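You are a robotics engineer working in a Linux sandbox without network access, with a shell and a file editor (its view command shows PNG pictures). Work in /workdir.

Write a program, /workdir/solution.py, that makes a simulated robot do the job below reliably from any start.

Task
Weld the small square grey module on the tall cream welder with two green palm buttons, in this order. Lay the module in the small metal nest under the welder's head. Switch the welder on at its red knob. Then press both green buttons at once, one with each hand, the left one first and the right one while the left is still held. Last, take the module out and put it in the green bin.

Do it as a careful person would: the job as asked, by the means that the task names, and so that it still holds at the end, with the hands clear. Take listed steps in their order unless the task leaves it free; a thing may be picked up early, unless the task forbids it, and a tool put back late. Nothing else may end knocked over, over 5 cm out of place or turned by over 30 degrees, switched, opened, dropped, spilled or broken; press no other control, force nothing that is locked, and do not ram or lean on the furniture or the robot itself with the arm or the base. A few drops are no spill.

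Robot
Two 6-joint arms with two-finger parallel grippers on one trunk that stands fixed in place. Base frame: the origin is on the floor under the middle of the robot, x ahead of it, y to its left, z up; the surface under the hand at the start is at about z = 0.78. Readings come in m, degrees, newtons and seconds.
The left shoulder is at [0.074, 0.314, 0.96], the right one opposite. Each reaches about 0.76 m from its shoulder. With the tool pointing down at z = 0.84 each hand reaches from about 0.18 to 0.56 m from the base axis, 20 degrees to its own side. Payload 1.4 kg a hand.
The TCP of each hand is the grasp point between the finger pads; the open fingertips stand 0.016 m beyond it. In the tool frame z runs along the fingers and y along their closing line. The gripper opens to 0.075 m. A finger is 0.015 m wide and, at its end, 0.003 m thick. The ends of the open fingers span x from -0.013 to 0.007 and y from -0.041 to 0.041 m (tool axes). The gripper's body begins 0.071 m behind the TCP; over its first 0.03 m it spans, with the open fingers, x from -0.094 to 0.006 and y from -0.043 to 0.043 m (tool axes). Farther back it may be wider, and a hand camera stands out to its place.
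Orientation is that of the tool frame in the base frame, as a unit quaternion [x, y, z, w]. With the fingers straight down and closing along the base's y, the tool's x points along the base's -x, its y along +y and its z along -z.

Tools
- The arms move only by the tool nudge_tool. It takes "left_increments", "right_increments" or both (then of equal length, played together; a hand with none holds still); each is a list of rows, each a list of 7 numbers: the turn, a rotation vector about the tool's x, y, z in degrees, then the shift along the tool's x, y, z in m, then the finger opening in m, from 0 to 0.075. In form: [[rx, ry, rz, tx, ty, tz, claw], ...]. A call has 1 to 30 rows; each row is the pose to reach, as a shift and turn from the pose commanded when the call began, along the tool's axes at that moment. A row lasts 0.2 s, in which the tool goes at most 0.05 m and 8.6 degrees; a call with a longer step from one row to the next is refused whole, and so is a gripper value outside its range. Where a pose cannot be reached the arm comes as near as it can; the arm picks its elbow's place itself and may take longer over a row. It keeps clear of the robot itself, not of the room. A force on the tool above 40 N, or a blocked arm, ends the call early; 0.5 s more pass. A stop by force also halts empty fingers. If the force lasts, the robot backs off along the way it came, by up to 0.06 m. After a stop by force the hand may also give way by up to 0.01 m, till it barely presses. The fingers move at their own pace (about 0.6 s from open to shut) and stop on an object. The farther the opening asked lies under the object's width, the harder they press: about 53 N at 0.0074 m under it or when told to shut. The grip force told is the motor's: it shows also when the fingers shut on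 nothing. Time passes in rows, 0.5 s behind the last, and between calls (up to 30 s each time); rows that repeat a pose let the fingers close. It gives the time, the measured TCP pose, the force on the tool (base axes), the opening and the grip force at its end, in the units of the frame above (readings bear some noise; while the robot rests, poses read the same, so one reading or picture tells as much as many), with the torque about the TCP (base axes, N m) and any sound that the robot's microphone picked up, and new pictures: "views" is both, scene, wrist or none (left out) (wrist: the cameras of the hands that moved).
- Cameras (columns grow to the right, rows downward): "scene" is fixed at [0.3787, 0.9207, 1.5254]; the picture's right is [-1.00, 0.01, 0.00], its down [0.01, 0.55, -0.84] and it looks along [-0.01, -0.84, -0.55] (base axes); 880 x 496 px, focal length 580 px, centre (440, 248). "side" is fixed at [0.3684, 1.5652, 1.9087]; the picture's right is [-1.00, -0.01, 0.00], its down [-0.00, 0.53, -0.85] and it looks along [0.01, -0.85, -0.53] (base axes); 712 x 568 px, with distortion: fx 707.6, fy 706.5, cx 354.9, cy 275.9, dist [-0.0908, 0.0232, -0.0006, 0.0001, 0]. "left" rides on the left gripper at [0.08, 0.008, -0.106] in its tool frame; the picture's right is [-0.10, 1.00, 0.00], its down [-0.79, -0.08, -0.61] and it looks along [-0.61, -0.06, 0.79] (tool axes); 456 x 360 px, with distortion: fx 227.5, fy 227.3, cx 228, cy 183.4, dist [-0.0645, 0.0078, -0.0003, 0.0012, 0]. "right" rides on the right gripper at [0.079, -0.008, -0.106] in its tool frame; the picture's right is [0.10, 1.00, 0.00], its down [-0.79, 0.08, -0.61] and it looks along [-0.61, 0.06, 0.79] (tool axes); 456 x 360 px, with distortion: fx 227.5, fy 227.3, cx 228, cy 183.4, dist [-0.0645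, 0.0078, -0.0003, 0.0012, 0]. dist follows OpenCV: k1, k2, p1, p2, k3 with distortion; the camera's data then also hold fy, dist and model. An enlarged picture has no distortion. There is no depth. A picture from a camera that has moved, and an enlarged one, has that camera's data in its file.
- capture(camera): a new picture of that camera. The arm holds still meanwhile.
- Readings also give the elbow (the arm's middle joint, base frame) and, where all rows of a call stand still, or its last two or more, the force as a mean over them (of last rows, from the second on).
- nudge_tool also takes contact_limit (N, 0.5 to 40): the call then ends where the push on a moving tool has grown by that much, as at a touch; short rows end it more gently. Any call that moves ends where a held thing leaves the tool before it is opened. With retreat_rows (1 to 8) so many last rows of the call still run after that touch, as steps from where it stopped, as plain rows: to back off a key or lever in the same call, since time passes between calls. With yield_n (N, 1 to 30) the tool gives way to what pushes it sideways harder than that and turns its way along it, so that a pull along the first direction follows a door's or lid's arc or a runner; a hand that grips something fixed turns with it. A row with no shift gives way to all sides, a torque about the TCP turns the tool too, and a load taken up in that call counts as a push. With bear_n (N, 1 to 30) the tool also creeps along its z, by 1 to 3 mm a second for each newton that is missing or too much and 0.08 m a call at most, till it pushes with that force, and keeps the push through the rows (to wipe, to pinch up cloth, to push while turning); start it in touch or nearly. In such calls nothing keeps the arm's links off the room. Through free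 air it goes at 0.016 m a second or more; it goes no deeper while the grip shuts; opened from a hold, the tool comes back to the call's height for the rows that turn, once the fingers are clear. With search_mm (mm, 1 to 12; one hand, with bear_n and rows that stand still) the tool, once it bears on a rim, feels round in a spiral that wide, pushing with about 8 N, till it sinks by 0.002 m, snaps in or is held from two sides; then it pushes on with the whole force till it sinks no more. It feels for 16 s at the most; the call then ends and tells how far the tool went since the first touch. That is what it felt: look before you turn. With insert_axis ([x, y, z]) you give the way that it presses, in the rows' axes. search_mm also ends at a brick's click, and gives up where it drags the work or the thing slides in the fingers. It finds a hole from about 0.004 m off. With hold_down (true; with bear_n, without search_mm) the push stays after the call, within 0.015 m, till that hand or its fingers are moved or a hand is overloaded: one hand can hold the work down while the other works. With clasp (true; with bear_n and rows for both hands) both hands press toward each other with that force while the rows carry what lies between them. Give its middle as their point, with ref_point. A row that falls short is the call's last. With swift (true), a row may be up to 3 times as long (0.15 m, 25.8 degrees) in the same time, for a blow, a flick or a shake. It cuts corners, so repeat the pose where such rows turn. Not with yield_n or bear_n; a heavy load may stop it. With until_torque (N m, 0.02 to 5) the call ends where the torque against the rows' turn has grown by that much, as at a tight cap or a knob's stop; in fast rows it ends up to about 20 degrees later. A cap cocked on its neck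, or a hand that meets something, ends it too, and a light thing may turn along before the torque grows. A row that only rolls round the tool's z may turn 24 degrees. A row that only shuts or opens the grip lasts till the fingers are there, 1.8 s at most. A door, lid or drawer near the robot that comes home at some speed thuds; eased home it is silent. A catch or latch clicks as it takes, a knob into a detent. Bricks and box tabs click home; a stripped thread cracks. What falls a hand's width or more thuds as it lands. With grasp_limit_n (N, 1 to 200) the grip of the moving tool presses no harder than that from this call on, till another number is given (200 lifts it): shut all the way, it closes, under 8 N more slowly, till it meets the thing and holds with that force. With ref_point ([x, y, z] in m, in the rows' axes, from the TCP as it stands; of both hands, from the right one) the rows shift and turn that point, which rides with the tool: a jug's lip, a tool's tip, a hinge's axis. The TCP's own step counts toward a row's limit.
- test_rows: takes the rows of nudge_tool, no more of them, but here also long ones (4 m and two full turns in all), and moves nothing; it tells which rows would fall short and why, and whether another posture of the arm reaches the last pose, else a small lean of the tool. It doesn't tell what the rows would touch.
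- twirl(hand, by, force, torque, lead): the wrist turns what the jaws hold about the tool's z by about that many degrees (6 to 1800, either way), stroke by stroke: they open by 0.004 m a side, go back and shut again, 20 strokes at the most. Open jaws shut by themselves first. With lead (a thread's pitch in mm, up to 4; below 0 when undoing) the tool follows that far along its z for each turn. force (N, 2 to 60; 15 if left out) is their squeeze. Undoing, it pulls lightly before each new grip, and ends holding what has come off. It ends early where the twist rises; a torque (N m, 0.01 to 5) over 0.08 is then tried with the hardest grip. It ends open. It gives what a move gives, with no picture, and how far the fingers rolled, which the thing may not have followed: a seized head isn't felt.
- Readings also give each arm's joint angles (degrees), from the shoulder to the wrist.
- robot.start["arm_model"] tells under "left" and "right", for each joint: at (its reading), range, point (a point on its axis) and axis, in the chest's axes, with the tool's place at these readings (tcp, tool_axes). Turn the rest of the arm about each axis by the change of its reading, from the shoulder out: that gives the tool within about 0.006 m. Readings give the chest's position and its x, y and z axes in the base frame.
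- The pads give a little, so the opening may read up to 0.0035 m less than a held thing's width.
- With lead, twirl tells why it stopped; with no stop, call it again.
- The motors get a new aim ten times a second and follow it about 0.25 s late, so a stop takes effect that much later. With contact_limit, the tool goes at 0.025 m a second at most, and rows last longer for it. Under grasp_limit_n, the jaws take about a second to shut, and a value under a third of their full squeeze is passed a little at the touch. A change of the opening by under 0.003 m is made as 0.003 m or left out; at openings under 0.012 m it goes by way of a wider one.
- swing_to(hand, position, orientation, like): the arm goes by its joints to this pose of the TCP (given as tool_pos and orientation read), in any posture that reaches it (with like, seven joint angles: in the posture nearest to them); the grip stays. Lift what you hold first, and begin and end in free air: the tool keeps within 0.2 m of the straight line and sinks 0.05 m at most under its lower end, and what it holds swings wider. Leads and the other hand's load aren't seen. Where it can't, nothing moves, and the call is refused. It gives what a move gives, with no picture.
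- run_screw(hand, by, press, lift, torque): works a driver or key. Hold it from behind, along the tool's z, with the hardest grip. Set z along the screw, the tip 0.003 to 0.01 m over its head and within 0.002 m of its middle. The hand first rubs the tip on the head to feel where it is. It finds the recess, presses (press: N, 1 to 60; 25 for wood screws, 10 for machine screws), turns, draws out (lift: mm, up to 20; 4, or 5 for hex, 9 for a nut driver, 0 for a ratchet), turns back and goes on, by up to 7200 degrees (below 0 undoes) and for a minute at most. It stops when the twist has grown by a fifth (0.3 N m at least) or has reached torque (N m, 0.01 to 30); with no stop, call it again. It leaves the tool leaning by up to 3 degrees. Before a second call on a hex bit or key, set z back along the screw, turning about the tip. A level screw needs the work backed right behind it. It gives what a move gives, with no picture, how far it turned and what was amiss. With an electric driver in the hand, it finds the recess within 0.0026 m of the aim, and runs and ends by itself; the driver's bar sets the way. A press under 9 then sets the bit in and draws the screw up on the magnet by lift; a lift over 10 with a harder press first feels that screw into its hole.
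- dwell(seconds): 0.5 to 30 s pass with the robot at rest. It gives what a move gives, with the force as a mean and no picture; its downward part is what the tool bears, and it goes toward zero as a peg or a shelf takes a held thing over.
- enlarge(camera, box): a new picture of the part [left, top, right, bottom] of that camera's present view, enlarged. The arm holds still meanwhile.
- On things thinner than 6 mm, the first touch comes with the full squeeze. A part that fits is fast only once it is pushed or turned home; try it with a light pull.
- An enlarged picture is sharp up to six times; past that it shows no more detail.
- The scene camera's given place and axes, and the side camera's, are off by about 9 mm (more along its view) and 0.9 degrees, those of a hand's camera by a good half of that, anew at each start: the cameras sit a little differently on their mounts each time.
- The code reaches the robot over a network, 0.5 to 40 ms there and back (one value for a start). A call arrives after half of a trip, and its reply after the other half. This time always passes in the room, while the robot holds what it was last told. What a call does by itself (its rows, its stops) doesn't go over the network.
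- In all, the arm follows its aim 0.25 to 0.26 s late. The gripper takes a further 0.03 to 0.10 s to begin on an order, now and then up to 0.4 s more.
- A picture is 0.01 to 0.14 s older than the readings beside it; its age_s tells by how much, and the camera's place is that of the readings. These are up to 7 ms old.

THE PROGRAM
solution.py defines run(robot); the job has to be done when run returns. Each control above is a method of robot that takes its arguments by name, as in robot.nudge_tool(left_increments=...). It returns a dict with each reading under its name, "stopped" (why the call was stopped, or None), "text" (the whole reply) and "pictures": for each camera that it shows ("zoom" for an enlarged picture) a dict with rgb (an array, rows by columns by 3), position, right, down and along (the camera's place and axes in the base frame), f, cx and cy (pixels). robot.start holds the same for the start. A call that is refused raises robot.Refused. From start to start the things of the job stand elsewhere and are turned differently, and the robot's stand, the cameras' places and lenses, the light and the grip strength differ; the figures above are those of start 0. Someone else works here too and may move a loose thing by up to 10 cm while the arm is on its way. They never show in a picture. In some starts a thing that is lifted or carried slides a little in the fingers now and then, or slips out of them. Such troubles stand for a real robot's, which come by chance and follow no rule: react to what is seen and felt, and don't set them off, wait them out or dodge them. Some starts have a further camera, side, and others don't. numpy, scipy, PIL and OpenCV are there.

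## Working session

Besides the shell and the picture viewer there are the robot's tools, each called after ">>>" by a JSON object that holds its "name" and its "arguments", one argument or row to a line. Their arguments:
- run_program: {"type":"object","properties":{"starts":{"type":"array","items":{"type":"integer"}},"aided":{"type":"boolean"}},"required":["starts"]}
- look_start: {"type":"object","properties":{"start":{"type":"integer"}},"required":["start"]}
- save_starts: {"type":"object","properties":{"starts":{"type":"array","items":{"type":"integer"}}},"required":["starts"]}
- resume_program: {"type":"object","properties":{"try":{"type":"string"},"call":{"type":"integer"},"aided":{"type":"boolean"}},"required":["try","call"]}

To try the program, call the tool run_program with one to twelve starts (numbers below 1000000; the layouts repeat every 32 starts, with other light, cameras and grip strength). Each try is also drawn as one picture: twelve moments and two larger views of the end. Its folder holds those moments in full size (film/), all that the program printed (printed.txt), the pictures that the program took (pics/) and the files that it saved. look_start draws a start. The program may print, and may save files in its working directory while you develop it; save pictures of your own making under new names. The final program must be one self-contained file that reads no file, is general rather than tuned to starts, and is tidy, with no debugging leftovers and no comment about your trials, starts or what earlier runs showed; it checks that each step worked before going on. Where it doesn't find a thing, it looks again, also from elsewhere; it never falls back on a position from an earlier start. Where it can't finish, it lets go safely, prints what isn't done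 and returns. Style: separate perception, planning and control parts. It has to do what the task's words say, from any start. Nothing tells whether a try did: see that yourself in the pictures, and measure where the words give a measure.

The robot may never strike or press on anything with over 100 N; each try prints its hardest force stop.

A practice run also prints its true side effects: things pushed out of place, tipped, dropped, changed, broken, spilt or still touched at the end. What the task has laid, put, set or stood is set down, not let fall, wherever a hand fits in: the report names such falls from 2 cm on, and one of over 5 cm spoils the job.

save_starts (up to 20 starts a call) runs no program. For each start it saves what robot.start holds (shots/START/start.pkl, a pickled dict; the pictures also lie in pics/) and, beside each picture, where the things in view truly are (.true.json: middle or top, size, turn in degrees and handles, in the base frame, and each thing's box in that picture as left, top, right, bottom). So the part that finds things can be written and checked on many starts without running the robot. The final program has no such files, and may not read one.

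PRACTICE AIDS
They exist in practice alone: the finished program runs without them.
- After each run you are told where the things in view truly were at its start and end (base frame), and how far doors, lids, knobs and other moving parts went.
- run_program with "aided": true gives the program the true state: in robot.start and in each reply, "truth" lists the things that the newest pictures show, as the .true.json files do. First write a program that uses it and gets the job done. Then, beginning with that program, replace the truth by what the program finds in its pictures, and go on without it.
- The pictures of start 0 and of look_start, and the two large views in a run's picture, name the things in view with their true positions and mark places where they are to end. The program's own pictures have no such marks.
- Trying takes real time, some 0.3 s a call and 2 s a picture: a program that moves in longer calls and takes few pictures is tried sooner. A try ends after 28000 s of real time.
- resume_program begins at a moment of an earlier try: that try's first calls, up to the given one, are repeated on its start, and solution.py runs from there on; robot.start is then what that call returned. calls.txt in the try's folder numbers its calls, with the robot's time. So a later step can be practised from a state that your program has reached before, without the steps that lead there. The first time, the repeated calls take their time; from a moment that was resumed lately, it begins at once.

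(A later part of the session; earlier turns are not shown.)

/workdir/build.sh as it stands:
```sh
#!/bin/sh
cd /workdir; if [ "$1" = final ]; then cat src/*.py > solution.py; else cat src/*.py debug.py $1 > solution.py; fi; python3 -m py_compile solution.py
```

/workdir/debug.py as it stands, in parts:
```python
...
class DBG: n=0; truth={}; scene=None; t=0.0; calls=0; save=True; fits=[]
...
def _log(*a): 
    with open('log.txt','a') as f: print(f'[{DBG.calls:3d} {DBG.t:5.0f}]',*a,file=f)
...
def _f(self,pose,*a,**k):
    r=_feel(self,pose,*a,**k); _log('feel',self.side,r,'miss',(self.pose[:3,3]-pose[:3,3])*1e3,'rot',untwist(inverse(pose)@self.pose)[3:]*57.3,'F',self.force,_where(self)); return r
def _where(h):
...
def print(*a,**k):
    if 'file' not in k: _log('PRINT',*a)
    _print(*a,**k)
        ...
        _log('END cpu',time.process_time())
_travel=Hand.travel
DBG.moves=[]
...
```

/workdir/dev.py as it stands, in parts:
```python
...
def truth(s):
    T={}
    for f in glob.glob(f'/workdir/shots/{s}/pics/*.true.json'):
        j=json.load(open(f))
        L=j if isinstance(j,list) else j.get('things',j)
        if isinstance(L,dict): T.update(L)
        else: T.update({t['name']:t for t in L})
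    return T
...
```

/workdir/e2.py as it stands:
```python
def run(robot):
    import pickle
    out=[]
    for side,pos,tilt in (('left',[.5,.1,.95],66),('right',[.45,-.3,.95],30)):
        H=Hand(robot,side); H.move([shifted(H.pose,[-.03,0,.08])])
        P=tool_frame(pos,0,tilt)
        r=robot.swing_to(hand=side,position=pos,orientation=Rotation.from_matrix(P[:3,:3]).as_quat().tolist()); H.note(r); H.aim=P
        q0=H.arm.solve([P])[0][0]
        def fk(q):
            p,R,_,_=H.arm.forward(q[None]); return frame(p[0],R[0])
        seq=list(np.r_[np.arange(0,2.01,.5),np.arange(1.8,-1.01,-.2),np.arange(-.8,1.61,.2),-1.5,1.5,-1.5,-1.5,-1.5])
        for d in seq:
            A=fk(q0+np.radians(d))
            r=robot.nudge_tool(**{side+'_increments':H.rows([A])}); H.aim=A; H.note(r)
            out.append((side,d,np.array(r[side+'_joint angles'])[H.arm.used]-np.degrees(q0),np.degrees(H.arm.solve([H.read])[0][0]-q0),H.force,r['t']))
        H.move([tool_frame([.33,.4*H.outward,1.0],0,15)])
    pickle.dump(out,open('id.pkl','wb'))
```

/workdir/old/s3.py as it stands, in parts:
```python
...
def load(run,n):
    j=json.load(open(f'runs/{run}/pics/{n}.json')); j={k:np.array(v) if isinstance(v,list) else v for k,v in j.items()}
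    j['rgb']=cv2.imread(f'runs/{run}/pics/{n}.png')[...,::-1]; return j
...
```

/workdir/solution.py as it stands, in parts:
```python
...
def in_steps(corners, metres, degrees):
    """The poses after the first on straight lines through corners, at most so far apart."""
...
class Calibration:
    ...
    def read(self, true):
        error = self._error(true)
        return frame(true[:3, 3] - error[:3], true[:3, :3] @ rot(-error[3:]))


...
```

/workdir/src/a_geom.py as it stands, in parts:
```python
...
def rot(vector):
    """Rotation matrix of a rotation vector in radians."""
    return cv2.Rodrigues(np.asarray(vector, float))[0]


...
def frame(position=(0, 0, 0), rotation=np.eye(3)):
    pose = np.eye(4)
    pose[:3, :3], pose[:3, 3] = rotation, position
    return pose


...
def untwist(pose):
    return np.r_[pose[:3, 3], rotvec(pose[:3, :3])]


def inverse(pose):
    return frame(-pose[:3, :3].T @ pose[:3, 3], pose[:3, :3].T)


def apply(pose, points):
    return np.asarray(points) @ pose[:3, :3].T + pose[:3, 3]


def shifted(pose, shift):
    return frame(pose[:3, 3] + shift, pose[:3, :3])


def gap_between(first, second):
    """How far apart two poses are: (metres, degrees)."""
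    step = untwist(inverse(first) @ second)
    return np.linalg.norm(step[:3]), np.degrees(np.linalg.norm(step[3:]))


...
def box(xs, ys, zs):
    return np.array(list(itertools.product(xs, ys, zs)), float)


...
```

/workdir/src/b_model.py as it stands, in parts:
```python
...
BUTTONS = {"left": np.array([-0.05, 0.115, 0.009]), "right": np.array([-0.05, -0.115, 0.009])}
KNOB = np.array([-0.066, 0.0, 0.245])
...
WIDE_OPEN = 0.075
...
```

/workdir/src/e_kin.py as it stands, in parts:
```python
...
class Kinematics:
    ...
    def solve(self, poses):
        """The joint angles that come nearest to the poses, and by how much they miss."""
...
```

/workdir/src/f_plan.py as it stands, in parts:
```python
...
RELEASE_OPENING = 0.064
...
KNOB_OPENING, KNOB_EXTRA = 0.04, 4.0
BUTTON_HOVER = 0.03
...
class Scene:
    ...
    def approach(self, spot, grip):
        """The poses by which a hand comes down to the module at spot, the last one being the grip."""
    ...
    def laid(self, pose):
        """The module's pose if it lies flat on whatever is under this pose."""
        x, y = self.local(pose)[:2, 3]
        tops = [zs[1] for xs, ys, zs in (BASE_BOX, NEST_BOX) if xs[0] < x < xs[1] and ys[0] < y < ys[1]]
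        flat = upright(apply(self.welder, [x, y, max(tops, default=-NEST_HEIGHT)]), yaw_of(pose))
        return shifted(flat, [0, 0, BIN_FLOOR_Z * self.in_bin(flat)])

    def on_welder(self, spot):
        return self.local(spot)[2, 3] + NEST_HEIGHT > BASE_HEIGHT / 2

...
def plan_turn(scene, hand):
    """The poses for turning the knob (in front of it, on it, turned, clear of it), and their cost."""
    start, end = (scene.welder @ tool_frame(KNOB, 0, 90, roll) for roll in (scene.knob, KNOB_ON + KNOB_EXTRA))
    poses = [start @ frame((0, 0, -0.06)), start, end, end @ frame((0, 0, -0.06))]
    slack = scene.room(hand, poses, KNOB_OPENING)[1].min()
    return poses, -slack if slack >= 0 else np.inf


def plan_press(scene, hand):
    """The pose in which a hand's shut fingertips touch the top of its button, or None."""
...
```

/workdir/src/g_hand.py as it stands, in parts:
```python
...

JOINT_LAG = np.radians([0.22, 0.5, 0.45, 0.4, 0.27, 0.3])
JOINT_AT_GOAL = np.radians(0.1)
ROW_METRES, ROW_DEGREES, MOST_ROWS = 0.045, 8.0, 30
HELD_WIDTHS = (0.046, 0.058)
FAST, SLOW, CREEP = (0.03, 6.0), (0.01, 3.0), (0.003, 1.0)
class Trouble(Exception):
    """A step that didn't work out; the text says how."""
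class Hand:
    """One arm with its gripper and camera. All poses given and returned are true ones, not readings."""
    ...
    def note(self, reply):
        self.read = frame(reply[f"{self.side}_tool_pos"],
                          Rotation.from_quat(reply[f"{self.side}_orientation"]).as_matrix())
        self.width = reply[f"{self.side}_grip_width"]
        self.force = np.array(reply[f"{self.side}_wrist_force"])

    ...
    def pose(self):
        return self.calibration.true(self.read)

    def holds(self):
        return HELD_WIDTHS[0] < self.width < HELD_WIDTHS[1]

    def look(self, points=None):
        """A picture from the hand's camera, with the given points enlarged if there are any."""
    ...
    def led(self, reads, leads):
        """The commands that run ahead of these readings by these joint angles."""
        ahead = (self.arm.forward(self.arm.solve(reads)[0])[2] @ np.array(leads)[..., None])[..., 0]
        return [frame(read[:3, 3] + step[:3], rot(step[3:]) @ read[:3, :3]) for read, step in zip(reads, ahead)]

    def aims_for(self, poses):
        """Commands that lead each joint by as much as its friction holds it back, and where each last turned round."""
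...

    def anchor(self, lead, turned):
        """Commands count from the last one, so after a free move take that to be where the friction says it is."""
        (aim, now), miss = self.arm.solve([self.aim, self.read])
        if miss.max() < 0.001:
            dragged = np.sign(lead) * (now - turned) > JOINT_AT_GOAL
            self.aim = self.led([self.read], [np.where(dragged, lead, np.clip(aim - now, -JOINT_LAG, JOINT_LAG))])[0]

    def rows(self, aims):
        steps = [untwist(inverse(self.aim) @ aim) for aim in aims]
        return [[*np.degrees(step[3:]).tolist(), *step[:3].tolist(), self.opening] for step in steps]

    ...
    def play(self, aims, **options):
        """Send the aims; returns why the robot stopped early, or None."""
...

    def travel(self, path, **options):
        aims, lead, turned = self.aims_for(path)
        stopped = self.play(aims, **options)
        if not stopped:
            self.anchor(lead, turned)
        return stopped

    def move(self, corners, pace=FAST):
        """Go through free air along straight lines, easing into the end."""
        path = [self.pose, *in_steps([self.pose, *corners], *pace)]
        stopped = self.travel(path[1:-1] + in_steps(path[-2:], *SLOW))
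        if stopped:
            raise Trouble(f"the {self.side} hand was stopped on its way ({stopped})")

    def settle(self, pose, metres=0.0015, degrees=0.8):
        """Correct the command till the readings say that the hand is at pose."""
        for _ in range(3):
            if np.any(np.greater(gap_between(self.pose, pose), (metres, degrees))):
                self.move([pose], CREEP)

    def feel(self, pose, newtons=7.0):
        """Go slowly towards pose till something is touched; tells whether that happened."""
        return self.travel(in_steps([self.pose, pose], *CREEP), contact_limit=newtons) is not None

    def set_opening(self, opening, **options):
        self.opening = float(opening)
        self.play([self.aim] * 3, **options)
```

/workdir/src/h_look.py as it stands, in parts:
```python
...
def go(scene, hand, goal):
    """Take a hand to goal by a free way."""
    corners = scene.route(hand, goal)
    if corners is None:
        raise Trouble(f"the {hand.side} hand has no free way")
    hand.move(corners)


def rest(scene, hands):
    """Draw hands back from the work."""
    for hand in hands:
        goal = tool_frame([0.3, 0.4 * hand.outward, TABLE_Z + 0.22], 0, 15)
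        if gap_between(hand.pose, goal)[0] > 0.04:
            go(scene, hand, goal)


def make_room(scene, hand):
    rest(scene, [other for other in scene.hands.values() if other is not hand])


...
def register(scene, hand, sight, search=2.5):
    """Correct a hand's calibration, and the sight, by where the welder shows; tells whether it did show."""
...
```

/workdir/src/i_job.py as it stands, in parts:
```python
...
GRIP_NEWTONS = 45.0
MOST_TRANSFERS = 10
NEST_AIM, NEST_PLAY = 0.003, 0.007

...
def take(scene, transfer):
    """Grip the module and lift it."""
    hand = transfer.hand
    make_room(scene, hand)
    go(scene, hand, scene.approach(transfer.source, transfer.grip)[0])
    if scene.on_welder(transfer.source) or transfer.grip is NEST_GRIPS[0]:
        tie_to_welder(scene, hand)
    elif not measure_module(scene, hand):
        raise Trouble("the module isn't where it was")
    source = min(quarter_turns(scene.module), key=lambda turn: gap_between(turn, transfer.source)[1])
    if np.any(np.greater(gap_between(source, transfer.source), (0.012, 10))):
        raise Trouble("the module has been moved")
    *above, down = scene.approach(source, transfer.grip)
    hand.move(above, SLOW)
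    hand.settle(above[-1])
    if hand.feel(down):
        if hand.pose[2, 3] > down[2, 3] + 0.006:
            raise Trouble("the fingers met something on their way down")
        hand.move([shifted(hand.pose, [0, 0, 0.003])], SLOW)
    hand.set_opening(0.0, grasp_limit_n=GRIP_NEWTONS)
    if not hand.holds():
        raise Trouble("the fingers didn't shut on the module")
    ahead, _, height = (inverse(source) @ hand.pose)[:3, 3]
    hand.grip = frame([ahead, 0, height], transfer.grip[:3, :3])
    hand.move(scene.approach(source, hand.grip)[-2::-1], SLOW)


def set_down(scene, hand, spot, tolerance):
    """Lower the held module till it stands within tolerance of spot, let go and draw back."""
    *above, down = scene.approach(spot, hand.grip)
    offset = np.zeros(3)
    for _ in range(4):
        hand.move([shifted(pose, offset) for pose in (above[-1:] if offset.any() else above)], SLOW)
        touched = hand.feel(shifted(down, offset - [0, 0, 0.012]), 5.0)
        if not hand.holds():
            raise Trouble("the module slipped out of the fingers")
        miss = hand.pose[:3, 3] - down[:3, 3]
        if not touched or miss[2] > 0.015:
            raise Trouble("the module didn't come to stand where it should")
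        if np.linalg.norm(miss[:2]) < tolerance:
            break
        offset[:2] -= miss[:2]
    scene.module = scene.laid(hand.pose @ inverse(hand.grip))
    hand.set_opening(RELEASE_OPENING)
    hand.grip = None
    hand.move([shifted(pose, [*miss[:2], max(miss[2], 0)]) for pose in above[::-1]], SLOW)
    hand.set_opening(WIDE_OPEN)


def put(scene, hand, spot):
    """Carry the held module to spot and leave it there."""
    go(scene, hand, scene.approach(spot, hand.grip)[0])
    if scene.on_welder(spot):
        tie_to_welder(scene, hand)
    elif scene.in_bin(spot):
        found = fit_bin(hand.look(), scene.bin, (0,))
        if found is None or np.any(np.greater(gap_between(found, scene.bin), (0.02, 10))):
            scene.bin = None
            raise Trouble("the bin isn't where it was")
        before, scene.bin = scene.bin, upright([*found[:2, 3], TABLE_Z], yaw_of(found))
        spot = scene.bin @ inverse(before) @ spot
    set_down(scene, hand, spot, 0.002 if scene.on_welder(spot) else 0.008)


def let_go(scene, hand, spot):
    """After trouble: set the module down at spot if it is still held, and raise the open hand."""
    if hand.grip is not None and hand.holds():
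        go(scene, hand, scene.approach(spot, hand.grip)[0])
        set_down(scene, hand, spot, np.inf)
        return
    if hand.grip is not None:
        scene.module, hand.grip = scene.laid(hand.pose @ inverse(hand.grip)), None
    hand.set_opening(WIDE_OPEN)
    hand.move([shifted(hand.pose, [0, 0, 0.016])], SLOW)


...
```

>>> {"name": "run_program", "arguments": {
  "starts": [3,0]
}}

```text
start 3: the program crashed; ended at 27 s after 36 calls; force stops 0; side effects: none; picture: runs/017_start3/film.png
truly, at the start (base frame, m): switch module middle [0.519, 0.21, 0.79], turned 82.0 degrees; ultrasonic welder nest top [0.64, 0.05, 0.825], turned -90.0 degrees; ultrasonic welder power switch middle [0.589, 0.05, 1.07], turned to -0.0 degrees (shut 0.0, open 90.0); ultrasonic welder left palm button middle [0.59, 0.165, 0.822], slid to -0.0 (shut 0.0, open 0.004); ultrasonic welder right palm button middle [0.59, -0.065, 0.822], slid to -0.0 (shut 0.0, open 0.004); parts bin middle [0.588, -0.254, 0.81], turned 127.0 degrees; insulating tape middle [0.54, 0.301, 0.789], turned 0.0 degrees; ultrasonic welder tool middle [0.64, 0.05, 0.91], slid to -0.0 (shut 0.0, open 0.012); ultrasonic welder ram middle [0.64, 0.05, 1.008], slid to -0.0 (shut 0.0, open 0.06); cross screwdriver middle [0.6, -0.68, 0.795], turned 15.0 degrees
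truly, at the end (base frame, m): switch module middle [0.519, 0.21, 0.79], turned 82.0 degrees; ultrasonic welder nest top [0.64, 0.05, 0.825], turned -90.0 degrees; ultrasonic welder power switch middle [0.589, 0.05, 1.07], turned to -0.0 degrees (shut 0.0, open 90.0); ultrasonic welder left palm button middle [0.59, 0.165, 0.822], slid to -0.0 (shut 0.0, open 0.004); ultrasonic welder right palm button middle [0.59, -0.065, 0.822], slid to -0.0 (shut 0.0, open 0.004); parts bin middle [0.588, -0.254, 0.81], turned 127.0 degrees; ultrasonic welder tool middle [0.64, 0.05, 0.91], slid to -0.0 (shut 0.0, open 0.012); ultrasonic welder ram middle [0.64, 0.05, 1.008], slid to -0.0 (shut 0.0, open 0.06); insulating tape middle [0.54, 0.301, 0.789], turned 0.0 degrees; cross screwdriver middle [0.6, -0.68, 0.795], turned 15.0 degrees
truly, parts that move: ultrasonic welder power switch turns from 0 (shut) to 90 (open) degrees: -0 at the start, -0 to -0 on the way, -0 at the end; ultrasonic welder left palm button slides from 0 (shut) to 4 (open) mm: -0 at the start, -0 to -0 on the way, -0 at the end; ultrasonic welder right palm button slides from 0 (shut) to 4 (open) mm: -0 at the start, -0 to -0 on the way, -0 at the end; ultrasonic welder tool slides from 0 (shut) to 12 (open) mm: -0 at the start, -0 to -0 on the way, -0 at the end; ultrasonic welder ram slides from 0 (shut) to 60 (open) mm: -0 at the start, -0 to -0 on the way, -0 at the end
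Traceback (most recent call last):
  File "solution.py", line 1461, in run
    r=robot.nudge_tool(**{side+'_increments':H.rows([A])}); H.aim=A; H.note(r)
Refused: row 1 steps farther than a row can; nothing moved

start 0: the program crashed; ended at 28 s after 36 calls; force stops 0; side effects: none; picture: runs/017_start0/film.png
truly, at the start (base frame, m): switch module middle [0.547, 0.327, 0.79], turned -165.0 degrees; ultrasonic welder nest top [0.59, 0.1, 0.825], turned -90.0 degrees; ultrasonic welder power switch middle [0.539, 0.1, 1.07], turned to -0.0 degrees (shut 0.0, open 90.0); ultrasonic welder left palm button middle [0.54, 0.215, 0.822], slid to -0.0 (shut 0.0, open 0.004); ultrasonic welder right palm button middle [0.54, -0.015, 0.822], slid to -0.0 (shut 0.0, open 0.004); parts bin middle [0.509, -0.194, 0.81], turned 100.0 degrees; insulating tape middle [0.49, 0.506, 0.789], turned 0.0 degrees; cross screwdriver middle [0.55, -0.63, 0.795], turned 15.0 degrees; screw station power switch middle [0.547, -0.685, 0.825], turned to -0.0 degrees (shut 0.0, open 90.0); ultrasonic welder tool middle [0.59, 0.1, 0.91], slid to -0.0 (shut 0.0, open 0.012)
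truly, at the end (base frame, m): switch module middle [0.547, 0.327, 0.79], turned -165.0 degrees; ultrasonic welder nest top [0.59, 0.1, 0.825], turned -90.0 degrees; ultrasonic welder power switch middle [0.539, 0.1, 1.07], turned to -0.0 degrees (shut 0.0, open 90.0); ultrasonic welder left palm button middle [0.54, 0.215, 0.822], slid to -0.0 (shut 0.0, open 0.004); ultrasonic welder right palm button middle [0.54, -0.015, 0.822], slid to -0.0 (shut 0.0, open 0.004); parts bin middle [0.509, -0.194, 0.81], turned 100.0 degrees; ultrasonic welder tool middle [0.59, 0.1, 0.91], slid to -0.0 (shut 0.0, open 0.012); ultrasonic welder ram middle [0.59, 0.1, 1.008], slid to -0.0 (shut 0.0, open 0.06); cross screwdriver middle [0.55, -0.63, 0.795], turned 15.0 degrees; screw station power switch middle [0.547, -0.685, 0.825], turned to -0.0 degrees (shut 0.0, open 90.0); insulating tape middle [0.49, 0.506, 0.789], turned 0.0 degrees
truly, parts that move: ultrasonic welder power switch turns from 0 (shut) to 90 (open) degrees: -0 at the start, -0 to -0 on the way, -0 at the end; ultrasonic welder left palm button slides from 0 (shut) to 4 (open) mm: -0 at the start, -0 to -0 on the way, -0 at the end; ultrasonic welder right palm button slides from 0 (shut) to 4 (open) mm: -0 at the start, -0 to -0 on the way, -0 at the end; screw station power switch turns from 0 (shut) to 90 (open) degrees: -0 at the start, -0 to -0 on the way, -0 at the end; ultrasonic welder tool slides from 0 (shut) to 12 (open) mm: -0 at the start, -0 to -0 on the way, -0 at the end; ultrasonic welder ram slides from 0 (shut) to 60 (open) mm: -0 at the start, -0 to -0 on the way, -0 at the end
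Traceback (most recent call last):
  File "solution.py", line 1461, in run
    r=robot.nudge_tool(**{side+'_increments':H.rows([A])}); H.aim=A; H.note(r)
Refused: row 1 steps farther than a row can; nothing moved
```

```bash
cd /workdir && cat > t7.py <<'E'
import pickle,glob,numpy as np,cv2
rows=[]
for f in sorted(glob.glob('runs/017*/id.pkl')):
    out=pickle.load(open(f,'rb'))
    for side in ('left','right'):
        o=[x for x in out if x[0]==side]; d=np.array([x[1] for x in o]); q=np.array([x[2] for x in o]); q2=np.array([x[3] for x in o]); F=np.array([x[4] for x in o])
        ims=[]
        for j in range(7):
            im=np.full((250,190,3),255,np.uint8); cv2.line(im,(95-84,125+84),(95+84,125-84),(200,200,200))
            ys=[(q[:,j],(0,0,255)),(q2[:,j],(255,0,0))] if j<6 else [(F[:,k]/5,c) for k,c in enumerate([(0,0,255),(0,160,0),(255,0,0)])]
            for y,c in ys:
                P=np.c_[95+42*d,125-42*y].astype(np.int32); cv2.polylines(im,[P],False,c,1,cv2.LINE_AA)
                for p in P: cv2.circle(im,tuple(int(v) for v in p),2,c,-1)
            cv2.putText(im,f'{f[9:15]} {side[0]} {j+1}',(2,12),0,.4,(0,0,0)); ims.append(im)
        rows.append(np.hstack(ims))
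        up=(d[:,None]-q2)[[3,4,30,31,32]].mean(0); dn=(d[:,None]-q2)[16:20].mean(0); print(f,side,'f',((up-dn)/2).round(2),'b',((up+dn)/2).round(2), 'big',(d[:,None]-q2)[-5:].round(2).tolist())
cv2.imwrite('tmp/m.png',np.vstack(rows))
E
python3 t7.py
```

```text
Traceback (most recent call last):
  File "/workdir/t7.py", line 17, in <module>
    cv2.imwrite('tmp/m.png',np.vstack(rows))
                            ~~~~~~~~~^^^^^^
ValueError: need at least one array to concatenate
```

View /workdir/tmp/m.png

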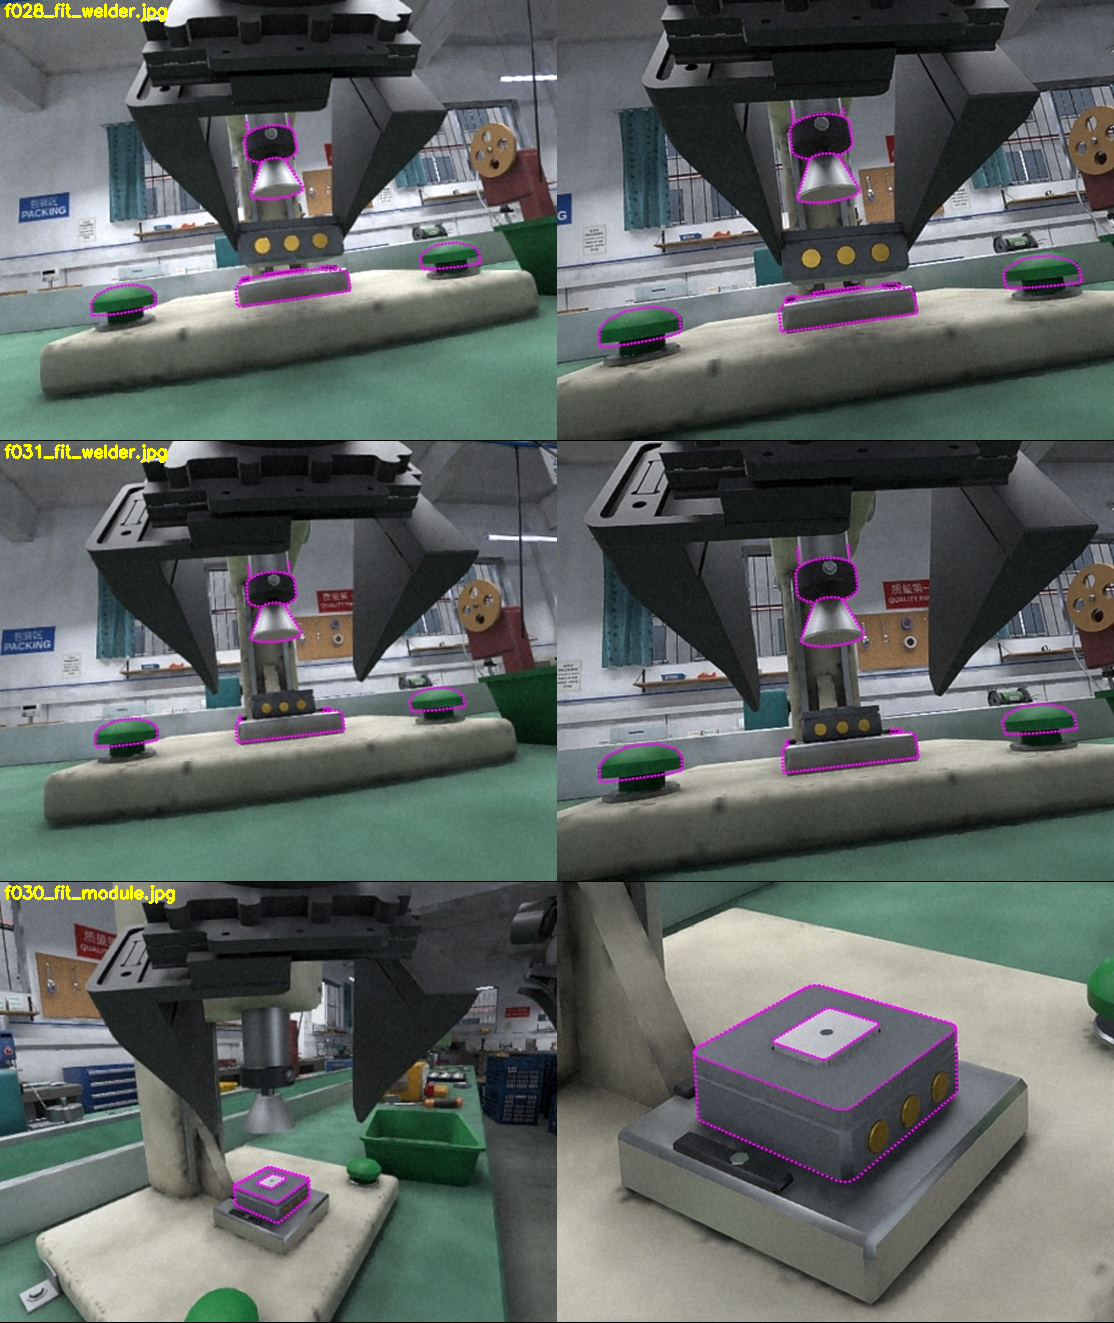

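```bash
cd /workdir && python3 - <<'E'
s=open('e2.py').read()
s=s.replace("H.rows([A])","H.rows(in_steps([H.aim,A],.04,6))")
open('e2.py','w').write(s)
E
cat src/*.py e2.py > solution.py; sed -i 's/017/018/' t7.py; rm tmp/m.png
```

```text
(no output)
```

>>> {"name": "run_program", "arguments": {
  "starts": [3,0],
  "aided": true
}}

```text
start 3: the program ran to its end; ended at 67 s after 82 calls; force stops 0; side effects: none; picture: runs/018_start3/film.png
truly, at the start (base frame, m): switch module middle [0.519, 0.21, 0.79], turned 82.0 degrees; ultrasonic welder nest top [0.64, 0.05, 0.825], turned -90.0 degrees; ultrasonic welder power switch middle [0.589, 0.05, 1.07], turned to -0.0 degrees (shut 0.0, open 90.0); ultrasonic welder left palm button middle [0.59, 0.165, 0.822], slid to -0.0 (shut 0.0, open 0.004); ultrasonic welder right palm button middle [0.59, -0.065, 0.822], slid to -0.0 (shut 0.0, open 0.004); parts bin middle [0.588, -0.254, 0.81], turned 127.0 degrees; insulating tape middle [0.54, 0.301, 0.789], turned 0.0 degrees; ultrasonic welder tool middle [0.64, 0.05, 0.91], slid to -0.0 (shut 0.0, open 0.012); ultrasonic welder ram middle [0.64, 0.05, 1.008], slid to -0.0 (shut 0.0, open 0.06); cross screwdriver middle [0.6, -0.68, 0.795], turned 15.0 degrees
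truly, at the end (base frame, m): switch module middle [0.519, 0.21, 0.79], turned 82.0 degrees; ultrasonic welder nest top [0.64, 0.05, 0.825], turned -90.0 degrees; ultrasonic welder power switch middle [0.589, 0.05, 1.07], turned to -0.0 degrees (shut 0.0, open 90.0); ultrasonic welder left palm button middle [0.59, 0.165, 0.822], slid to -0.0 (shut 0.0, open 0.004); ultrasonic welder right palm button middle [0.59, -0.065, 0.822], slid to -0.0 (shut 0.0, open 0.004); parts bin middle [0.588, -0.254, 0.81], turned 127.0 degrees; insulating tape middle [0.54, 0.301, 0.789], turned 0.0 degrees; cross screwdriver middle [0.6, -0.68, 0.795], turned 15.0 degrees
truly, parts that move: ultrasonic welder power switch turns from 0 (shut) to 90 (open) degrees: -0 at the start, -0 to -0 on the way, -0 at the end; ultrasonic welder left palm button slides from 0 (shut) to 4 (open) mm: -0 at the start, -0 to -0 on the way, -0 at the end; ultrasonic welder right palm button slides from 0 (shut) to 4 (open) mm: -0 at the start, -0 to -0 on the way, -0 at the end; ultrasonic welder tool slides from 0 (shut) to 12 (open) mm: -0 at the start, -0 to -0 on the way, -0 at the end; ultrasonic welder ram slides from 0 (shut) to 60 (open) mm: -0 at the start, -0 to -0 on the way, -0 at the end

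start 0: the program ran to its end; ended at 71 s after 82 calls; force stops 0; side effects: none; picture: runs/018_start0/film.png
truly, at the start (base frame, m): switch module middle [0.547, 0.327, 0.79], turned -165.0 degrees; ultrasonic welder nest top [0.59, 0.1, 0.825], turned -90.0 degrees; ultrasonic welder power switch middle [0.539, 0.1, 1.07], turned to -0.0 degrees (shut 0.0, open 90.0); ultrasonic welder left palm button middle [0.54, 0.215, 0.822], slid to -0.0 (shut 0.0, open 0.004); ultrasonic welder right palm button middle [0.54, -0.015, 0.822], slid to -0.0 (shut 0.0, open 0.004); parts bin middle [0.509, -0.194, 0.81], turned 100.0 degrees; insulating tape middle [0.49, 0.506, 0.789], turned 0.0 degrees; cross screwdriver middle [0.55, -0.63, 0.795], turned 15.0 degrees; screw station power switch middle [0.547, -0.685, 0.825], turned to -0.0 degrees (shut 0.0, open 90.0); ultrasonic welder tool middle [0.59, 0.1, 0.91], slid to -0.0 (shut 0.0, open 0.012)
truly, at the end (base frame, m): switch module middle [0.547, 0.327, 0.79], turned -165.0 degrees; ultrasonic welder nest top [0.59, 0.1, 0.825], turned -90.0 degrees; ultrasonic welder power switch middle [0.539, 0.1, 1.07], turned to -0.0 degrees (shut 0.0, open 90.0); ultrasonic welder left palm button middle [0.54, 0.215, 0.822], slid to -0.0 (shut 0.0, open 0.004); ultrasonic welder right palm button middle [0.54, -0.015, 0.822], slid to -0.0 (shut 0.0, open 0.004); parts bin middle [0.509, -0.194, 0.81], turned 100.0 degrees; insulating tape middle [0.49, 0.506, 0.789], turned 0.0 degrees; cross screwdriver middle [0.55, -0.63, 0.795], turned 15.0 degrees; ultrasonic welder ram middle [0.59, 0.1, 1.008], slid to -0.0 (shut 0.0, open 0.06); screw station power switch middle [0.547, -0.685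, 0.825], turned to -0.0 degrees (shut 0.0, open 90.0); ultrasonic welder tool middle [0.59, 0.1, 0.91], slid to -0.0 (shut 0.0, open 0.012)
truly, parts that move: ultrasonic welder power switch turns from 0 (shut) to 90 (open) degrees: -0 at the start, -0 to -0 on the way, -0 at the end; ultrasonic welder left palm button slides from 0 (shut) to 4 (open) mm: -0 at the start, -0 to -0 on the way, -0 at the end; ultrasonic welder right palm button slides from 0 (shut) to 4 (open) mm: -0 at the start, -0 to -0 on the way, -0 at the end; screw station power switch turns from 0 (shut) to 90 (open) degrees: -0 at the start, -0 to -0 on the way, -0 at the end; ultrasonic welder tool slides from 0 (shut) to 12 (open) mm: -0 at the start, -0 to -0 on the way, -0 at the end; ultrasonic welder ram slides from 0 (shut) to 60 (open) mm: -0 at the start, -0 to -0 on the way, -0 at the end
```

```bash
cd /workdir && python3 t7.py
```

```text
runs/018_start0/id.pkl left f [0.19 0.58 0.32 0.24 0.26 0.19] b [-0.03 -0.02 -0.21 -0.    0.03 -0.  ] big [[-0.32, -0.56, -0.72, -0.5, -0.16, -0.36], [0.29, 0.4, 0.57, 0.3, 0.5, 0.3], [-0.13, -0.43, -0.94, -0.17, -0.41, -0.34], [-0.14, -0.46, -0.84, -0.25, -0.42, -0.34], [-0.13, -0.46, -0.8, -0.28, -0.41, -0.34]]
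runs/018_start0/id.pkl right f [0.2  0.55 0.37 0.21 0.23 0.27] b [-0.03 -0.16  0.09 -0.17 -0.1  -0.01] big [[-0.39, -0.55, -0.09, -1.1, -0.44, -0.23], [0.13, 0.32, 0.51, 0.24, 0.17, 0.21], [-0.09, -0.52, -0.64, -0.62, -0.17, 0.0], [-0.09, -0.47, -0.43, -0.63, -0.16, -0.0], [-0.09, -0.47, -0.41, -0.65, -0.16, -0.0]]
runs/018_start3/id.pkl left f [0.21 0.67 0.27 0.27 0.25 0.31] b [ 0.02  0.02 -0.11 -0.03  0.05 -0.14] big [[-0.36, -0.27, -0.78, -0.42, -0.42, -0.26], [0.11, 0.63, 0.09, 0.64, 0.23, 0.58], [-0.43, -0.32, -0.76, -0.38, -0.42, -0.19], [-0.32, -0.28, -0.73, -0.33, -0.38, -0.34], [-0.32, -0.28, -0.73, -0.33, -0.38, -0.34]]
runs/018_start3/id.pkl right f [0.21 0.6  0.23 0.22 0.13 0.25] b [-0.04 -0.03 -0.15  0.13  0.02  0.02] big [[-0.22, -0.75, -0.28, -0.61, -0.44, -0.41], [0.02, 0.8, 0.05, 0.56, -0.03, 0.03], [-0.24, -0.53, -0.68, -0.42, -0.14, -0.17], [-0.16, -0.52, -0.68, -0.21, -0.09, -0.1], [-0.16, -0.41, -0.87, -0.0, -0.08, -0.1]]
```

View /workdir/tmp/m.png

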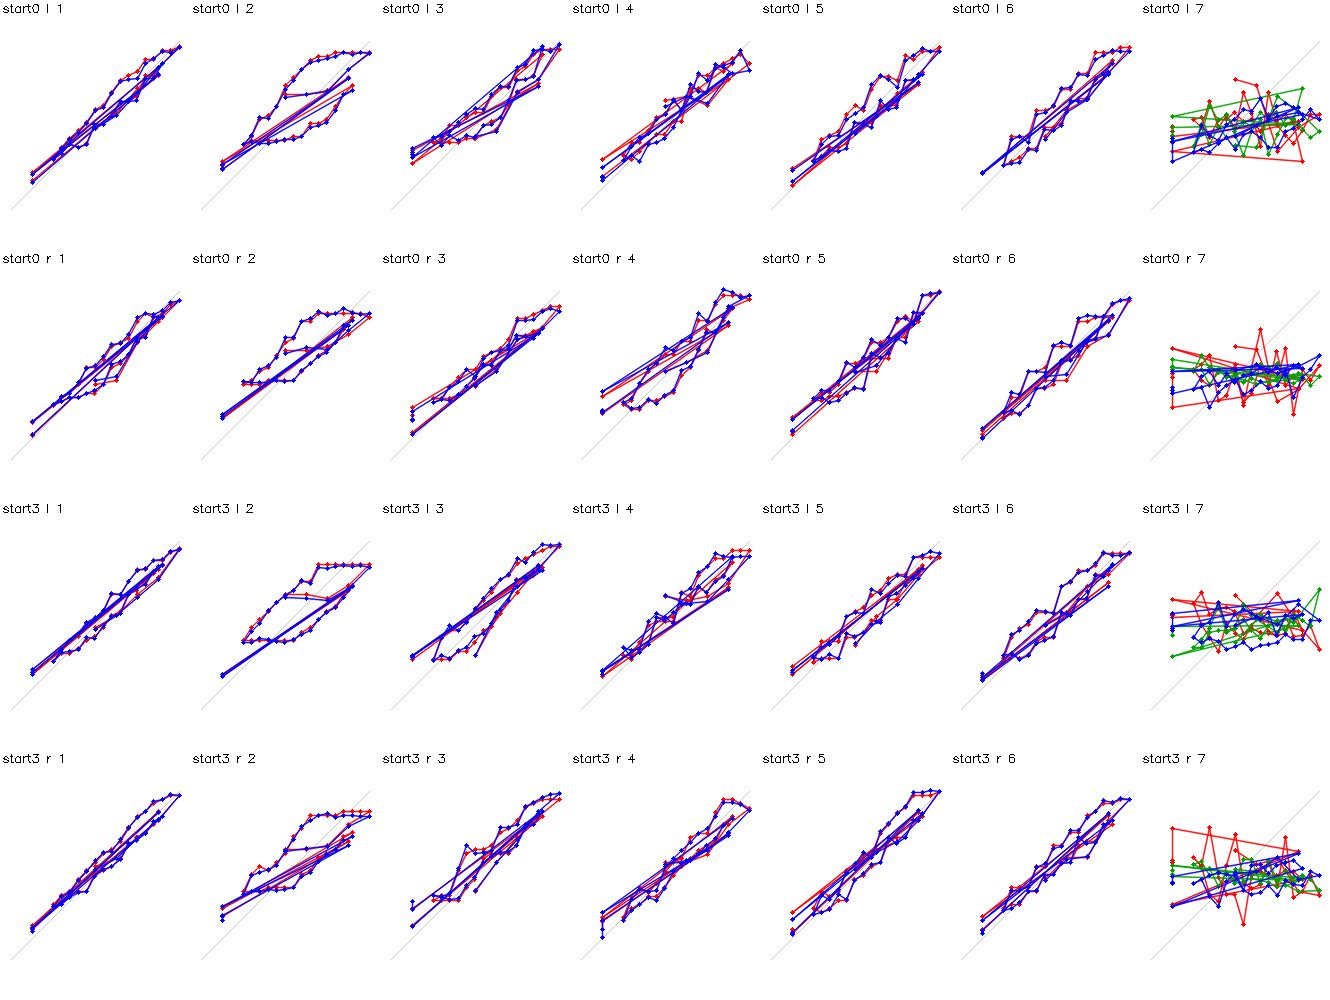

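```bash
cd /workdir && python3 - <<'E'
def sub(f,a,b):
    s=open(f).read(); assert s.count(a)==1,(f,a,s.count(a)); open(f,'w').write(s.replace(a,b))
s=open('src/g_hand.py').read()
a=s.index('    def anchor('); b=s.index('    def rows(')
s=s[:a]+'''    def anchor(self, lead, turned):
        """Commands count from the last one, so after a free move take that to lie nearer to where friction puts it."""
        (aim, now), miss = self.arm.solve([self.aim, self.read])
        if miss.max() < 0.001:
            dragged = np.sign(lead) * (now - turned) > JOINT_AT_GOAL
            likely = np.where(dragged, lead, np.clip(aim - now, -JOINT_LAG, JOINT_LAG))
            self.aim = self.led([self.read], [(likely + aim - now) / 2])[0]

'''+s[b:]
a=s.index('    def travel(')
s=s[:a]+'''    def move(self, corners, pace=FAST):
        """Go through free air along straight lines, easing into the end."""
        path = [self.pose, *in_steps([self.pose, *corners], *pace)]
        aims, lead, turned = self.aims_for(path[1:-1] + in_steps(path[-2:], *SLOW))
        stopped = self.play(aims)
        if stopped:
            raise Trouble(f"the {self.side} hand was stopped on its way ({stopped})")
        self.anchor(lead, turned)

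    def reach(self, corners, metres=0.002):
        """Move slowly, then correct the command till the readings say that the hand is at the last corner."""
        self.move(corners, SLOW)
        for _ in range(3):
            if np.any(np.greater(gap_between(self.pose, corners[-1]), (metres, 1.2))):
                self.move(corners[-1:], CREEP)

    def feel(self, pose):
        """Creep towards pose, giving up at a firm push that comes twice; tells how far short the hand stays."""
        way = pose[:3, 3] - self.pose[:3, 3]
        for _ in range(2):
            if not self.play(self.aims_for(in_steps([self.pose, pose], *CREEP))[0], contact_limit=FIRM_PUSH):
                break
        return (pose[:3, 3] - self.pose[:3, 3]) @ way / np.linalg.norm(way)

    def relax(self):
        """Stop pushing on what the hand touches."""
        aim, now = self.arm.solve([self.aim, self.read])[0]
        self.play(self.led([self.read], [np.clip(aim - now, -0.3 * JOINT_LAG, 0.3 * JOINT_LAG)]))

    def set_opening(self, opening, **options):
        self.opening = float(opening)
        self.play([self.aim] * 3, **options)

    def carry(self, grip):
        """Note that the module is now held with this grip, or with None that it isn't; its weight lowers the arm."""
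        sag = LOAD_SAG * ((grip is not None) - (self.grip is not None))
        self.aim, self.grip = shifted(self.aim, [0, 0, -sag]), grip
'''
s=s.replace('[0.22, 0.5, 0.45, 0.4, 0.27, 0.3]','[0.2, 0.56, 0.4, 0.32, 0.25, 0.25]').replace('HELD_WIDTHS =','FIRM_PUSH, LOAD_SAG = 15.0, 0.004\nHELD_WIDTHS =')
open('src/g_hand.py','w').write(s)

s=open('src/i_job.py').read()
a=s.index('    *above, down = scene.approach(source, transfer.grip)'); b=s.index('def put(')
s=s[:a]+'''    *above, down = scene.approach(source, transfer.grip)
    hand.reach(above)
    if hand.feel(down) > 0.006:
        raise Trouble("the fingers met something on their way down")
    hand.set_opening(0.0, grasp_limit_n=GRIP_NEWTONS)
    if not hand.holds():
        raise Trouble("the fingers didn't shut on the module")
    ahead, _, height = (inverse(source) @ hand.pose)[:3, 3]
    hand.carry(frame([ahead, 0, height], transfer.grip[:3, :3]))
    draw_back(hand, scene.approach(source, hand.grip)[:-1])


def draw_back(hand, above):
    hand.reach(above[-1:], 0.005)
    if len(above) > 1:
        hand.move(above[:1], SLOW)


def lower(hand, pose):
    """Lower the held module till it stands on something, which should be at pose; tells how far off the hand is."""
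    for depth in (0.009, 0.018, 0.03, 0.045):
        short = hand.feel(shifted(pose, [0, 0, -depth]))
        if not hand.holds():
            raise Trouble("the module slipped out of the fingers")
        if short > 0.005:
            return hand.pose[:3, 3] - pose[:3, 3]
    raise Trouble("there is nothing under the module")


def set_down(scene, hand, spot, tolerance=None):
    """Stand the held module within tolerance of spot, or on whatever is there; let go and draw back."""
    *above, down = scene.approach(spot, hand.grip)
    hand.reach(above)
    miss = lower(hand, down)
    for _ in range(3):
        if tolerance is not None and np.linalg.norm(miss[:2]) > tolerance:
            hand.relax()
            hand.reach([shifted(down, [0, 0, miss[2] + 0.008])])
            miss = lower(hand, down)
    hand.relax()
    if tolerance is not None and miss[2] > 0.015:
        raise Trouble("something is in the way under the module")
    scene.module = scene.laid(hand.pose @ inverse(hand.grip))
    hand.set_opening(RELEASE_OPENING)
    hand.carry(None)
    draw_back(hand, [shifted(pose, [*miss[:2], max(miss[2], 0)]) for pose in above])
    hand.set_opening(WIDE_OPEN)


'''+s[b:]
s=s.replace('set_down(scene, hand, spot, np.inf)','set_down(scene, hand, spot)').replace('0.002 if scene.on_welder(spot)','0.0025 if scene.on_welder(spot)')
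s=s.replace('''        scene.module, hand.grip = scene.laid(hand.pose @ inverse(hand.grip)), None
''','''        scene.module = scene.laid(hand.pose @ inverse(hand.grip))
        hand.carry(None)
''').replace('NEST_AIM, NEST_PLAY = 0.003, 0.007','NEST_AIM, NEST_PLAY = 0.0035, 0.007')
open('src/i_job.py','w').write(s)

s=open('debug.py').read()
a=s.index('_travel=Hand.travel'); 
s=s[:a]+'''_move=Hand.move
DBG.moves=[]
def _p(self,corners,*a,**k):
    r0=self.read; _move(self,corners,*a,**k); miss=(self.pose[:3,3]-corners[-1][:3,3])*1e3
    who=sys._getframe(1).f_code.co_name; who+='<'+sys._getframe(2).f_code.co_name
    DBG.moves.append(dict(who=who,miss=miss,rot=gap_between(self.pose,corners[-1])[1],held=self.grip is not None))
    if VERBOSE: _log('  ',who,self.side,'read+',(self.read[:3,3]-r0[:3,3])*1e3,'miss',miss)
Hand.move=_p
VERBOSE=True
'''
s=s.replace("_log('feel',self.side,r,","_log('feel',self.side,f'short {r*1e3:.1f}',")
open('debug.py','w').write(s)
E
cat > e3.py <<'E'
def pic(robot,name,cams):
    for c in cams: cv2.imwrite(f'{name}_{c}.png',robot.capture(camera=c)['pictures'][c]['rgb'][::(1 if c=='scene' else -1),::(1 if c=='scene' else -1),::-1])
def st(): return {k[18:]:round(v['now'],4) for k,v in DBG.truth.items() if k.startswith('ultra') and 'now' in v}
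def switch_on(scene):
    hand=scene.hands['left']; robot=hand.robot
    (before,on,turned,clear),cost=plan_turn(scene,hand)
    make_room(scene,hand); go(scene,hand,before); hand.set_opening(KNOB_OPENING)
    print(register(scene,hand,hand.look(apply(scene.welder,KNOB+box((0,0.025),(-.04,.04),(-.04,.09))))))
    hand.reach([on@frame((0,0,-0.025))]); pic(robot,'k0',['left'])
    hand.feel(on); hand.set_opening(0.0,grasp_limit_n=45); pic(robot,'k1',['left'])
    a0=hand.aim; hand.play([a0@frame(rotation=rot([0,0,np.radians(a)])) for a in np.r_[np.linspace(4,94,20),94]])
    pic(robot,'k2',['left']); _log(untwist(inverse(on)@hand.pose)*_U,hand.force,hand.width,st())
    hand.set_opening(KNOB_OPENING); hand.move([clear],SLOW); pic(robot,'k3',['left'])
    hand.move([before]); pic(robot,'k4',['left','scene']); scene.knob=90.
    register(scene,hand,hand.look(apply(scene.welder,KNOB+box((0,0.025),(-.04,.04),(-.04,.09))))); _log(st())
    rest(scene,[hand])
def press_buttons(scene):
    P={}
    for hand in scene.hands.values():
        P[hand]=plan_press(scene,hand); robot=hand.robot
        go(scene,hand,shifted(P[hand],[0,0,BUTTON_HOVER])@frame((0,0,-0.03)))
        print(register(scene,hand,hand.look(apply(scene.welder,BUTTONS[hand.side]+box((-.03,.03),(-.03,.03),(-.02,.0))))))
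        hand.set_opening(0.0,grasp_limit_n=20); hand.reach([shifted(P[hand],[0,0,0.012])])
    for hand in scene.hands.values():
        axis=(hand.read[:3,:3].T@[0,0,-1.]).tolist()
        r=robot.nudge_tool(**{hand.side+'_increments':hand.rows([hand.aim]*12)},bear_n=10,insert_axis=axis,hold_down=True); hand.note(r)
        _log(r['text']); pic(robot,'b_'+hand.side,[hand.side,'scene']); _log((hand.pose[:3,3]-P[hand][:3,3])*1e3,hand.force,st())
    for k in range(6):
        r=robot.dwell(seconds=0.5); pic(robot,f'c{k}',['scene']); _log(st(), r['text'][:200] if k==0 else '')
    for hand in scene.hands.values():
        hand.note(r); hand.aim=hand.read
        hand.move([shifted(P[hand],[0,0,BUTTON_HOVER])],SLOW); pic(robot,f'd',['scene']); _log(st())
STEPS=(('load',load_nest),('knob',switch_on),('buttons',press_buttons),('unload',unload_nest))
MOST_TRANSFERS=5
E
./build.sh e3.py
```

```text
(no output)
```

>>> {"name": "run_program", "arguments": {
  "starts": [3],
  "aided": true
}}

```text
start 3: the program ran to its end; ended at 229 s after 186 calls; force stops 1, the hardest at 40 N; side effects: none; picture: runs/019_start3/film.png
truly, at the start (base frame, m): switch module middle [0.519, 0.21, 0.79], turned 82.0 degrees; ultrasonic welder nest top [0.64, 0.05, 0.825], turned -90.0 degrees; ultrasonic welder power switch middle [0.589, 0.05, 1.07], turned to -0.0 degrees (shut 0.0, open 90.0); ultrasonic welder left palm button middle [0.59, 0.165, 0.822], slid to -0.0 (shut 0.0, open 0.004); ultrasonic welder right palm button middle [0.59, -0.065, 0.822], slid to -0.0 (shut 0.0, open 0.004); parts bin middle [0.588, -0.254, 0.81], turned 127.0 degrees; insulating tape middle [0.54, 0.301, 0.789], turned 0.0 degrees; ultrasonic welder tool middle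 [0.64, 0.05, 0.91], slid to -0.0 (shut 0.0, open 0.012); ultrasonic welder ram middle [0.64, 0.05, 1.008], slid to -0.0 (shut 0.0, open 0.06); cross screwdriver middle [0.6, -0.68, 0.795], turned 15.0 degrees
truly, at the end (base frame, m): switch module middle [0.647, 0.044, 0.835], turned 92.0 degrees; ultrasonic welder nest top [0.64, 0.05, 0.825], turned -90.0 degrees; ultrasonic welder power switch middle [0.589, 0.05, 1.07], turned to 90.0 degrees (shut 0.0, open 90.0); ultrasonic welder left palm button middle [0.59, 0.165, 0.822], slid to -0.0 (shut 0.0, open 0.004); ultrasonic welder right palm button middle [0.59, -0.065, 0.822], slid to -0.0 (shut 0.0, open 0.004); parts bin middle [0.588, -0.254, 0.81], turned 127.0 degrees; insulating tape middle [0.54, 0.301, 0.789], turned 0.0 degrees
truly, parts that move: ultrasonic welder power switch turns from 0 (shut) to 90 (open) degrees: -0 at the start, -0 to 90 on the way, 90 at the end; ultrasonic welder left palm button slides from 0 (shut) to 4 (open) mm: -0 at the start, -0 to 4 on the way, -0 at the end; ultrasonic welder right palm button slides from 0 (shut) to 4 (open) mm: -0 at the start, -0 to 4 on the way, -0 at the end; ultrasonic welder tool slides from 0 (shut) to 12 (open) mm: -0 at the start, -0 to -0 on the way, -0 at the end; ultrasonic welder ram slides from 0 (shut) to 60 (open) mm: -0 at the start, -0 to -0 on the way, -0 at the end
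Done: load.
True
Done: knob.
True
True
Done: buttons.
Trying again: the left hand was stopped on its way (stopped in row 8 (left hand): the force on the tool passed its limit at 40 N (the readings are from after the stop); the commanded pose is now the measured one).
Stopped: there is no room to take the module there. Not done: unload.
```

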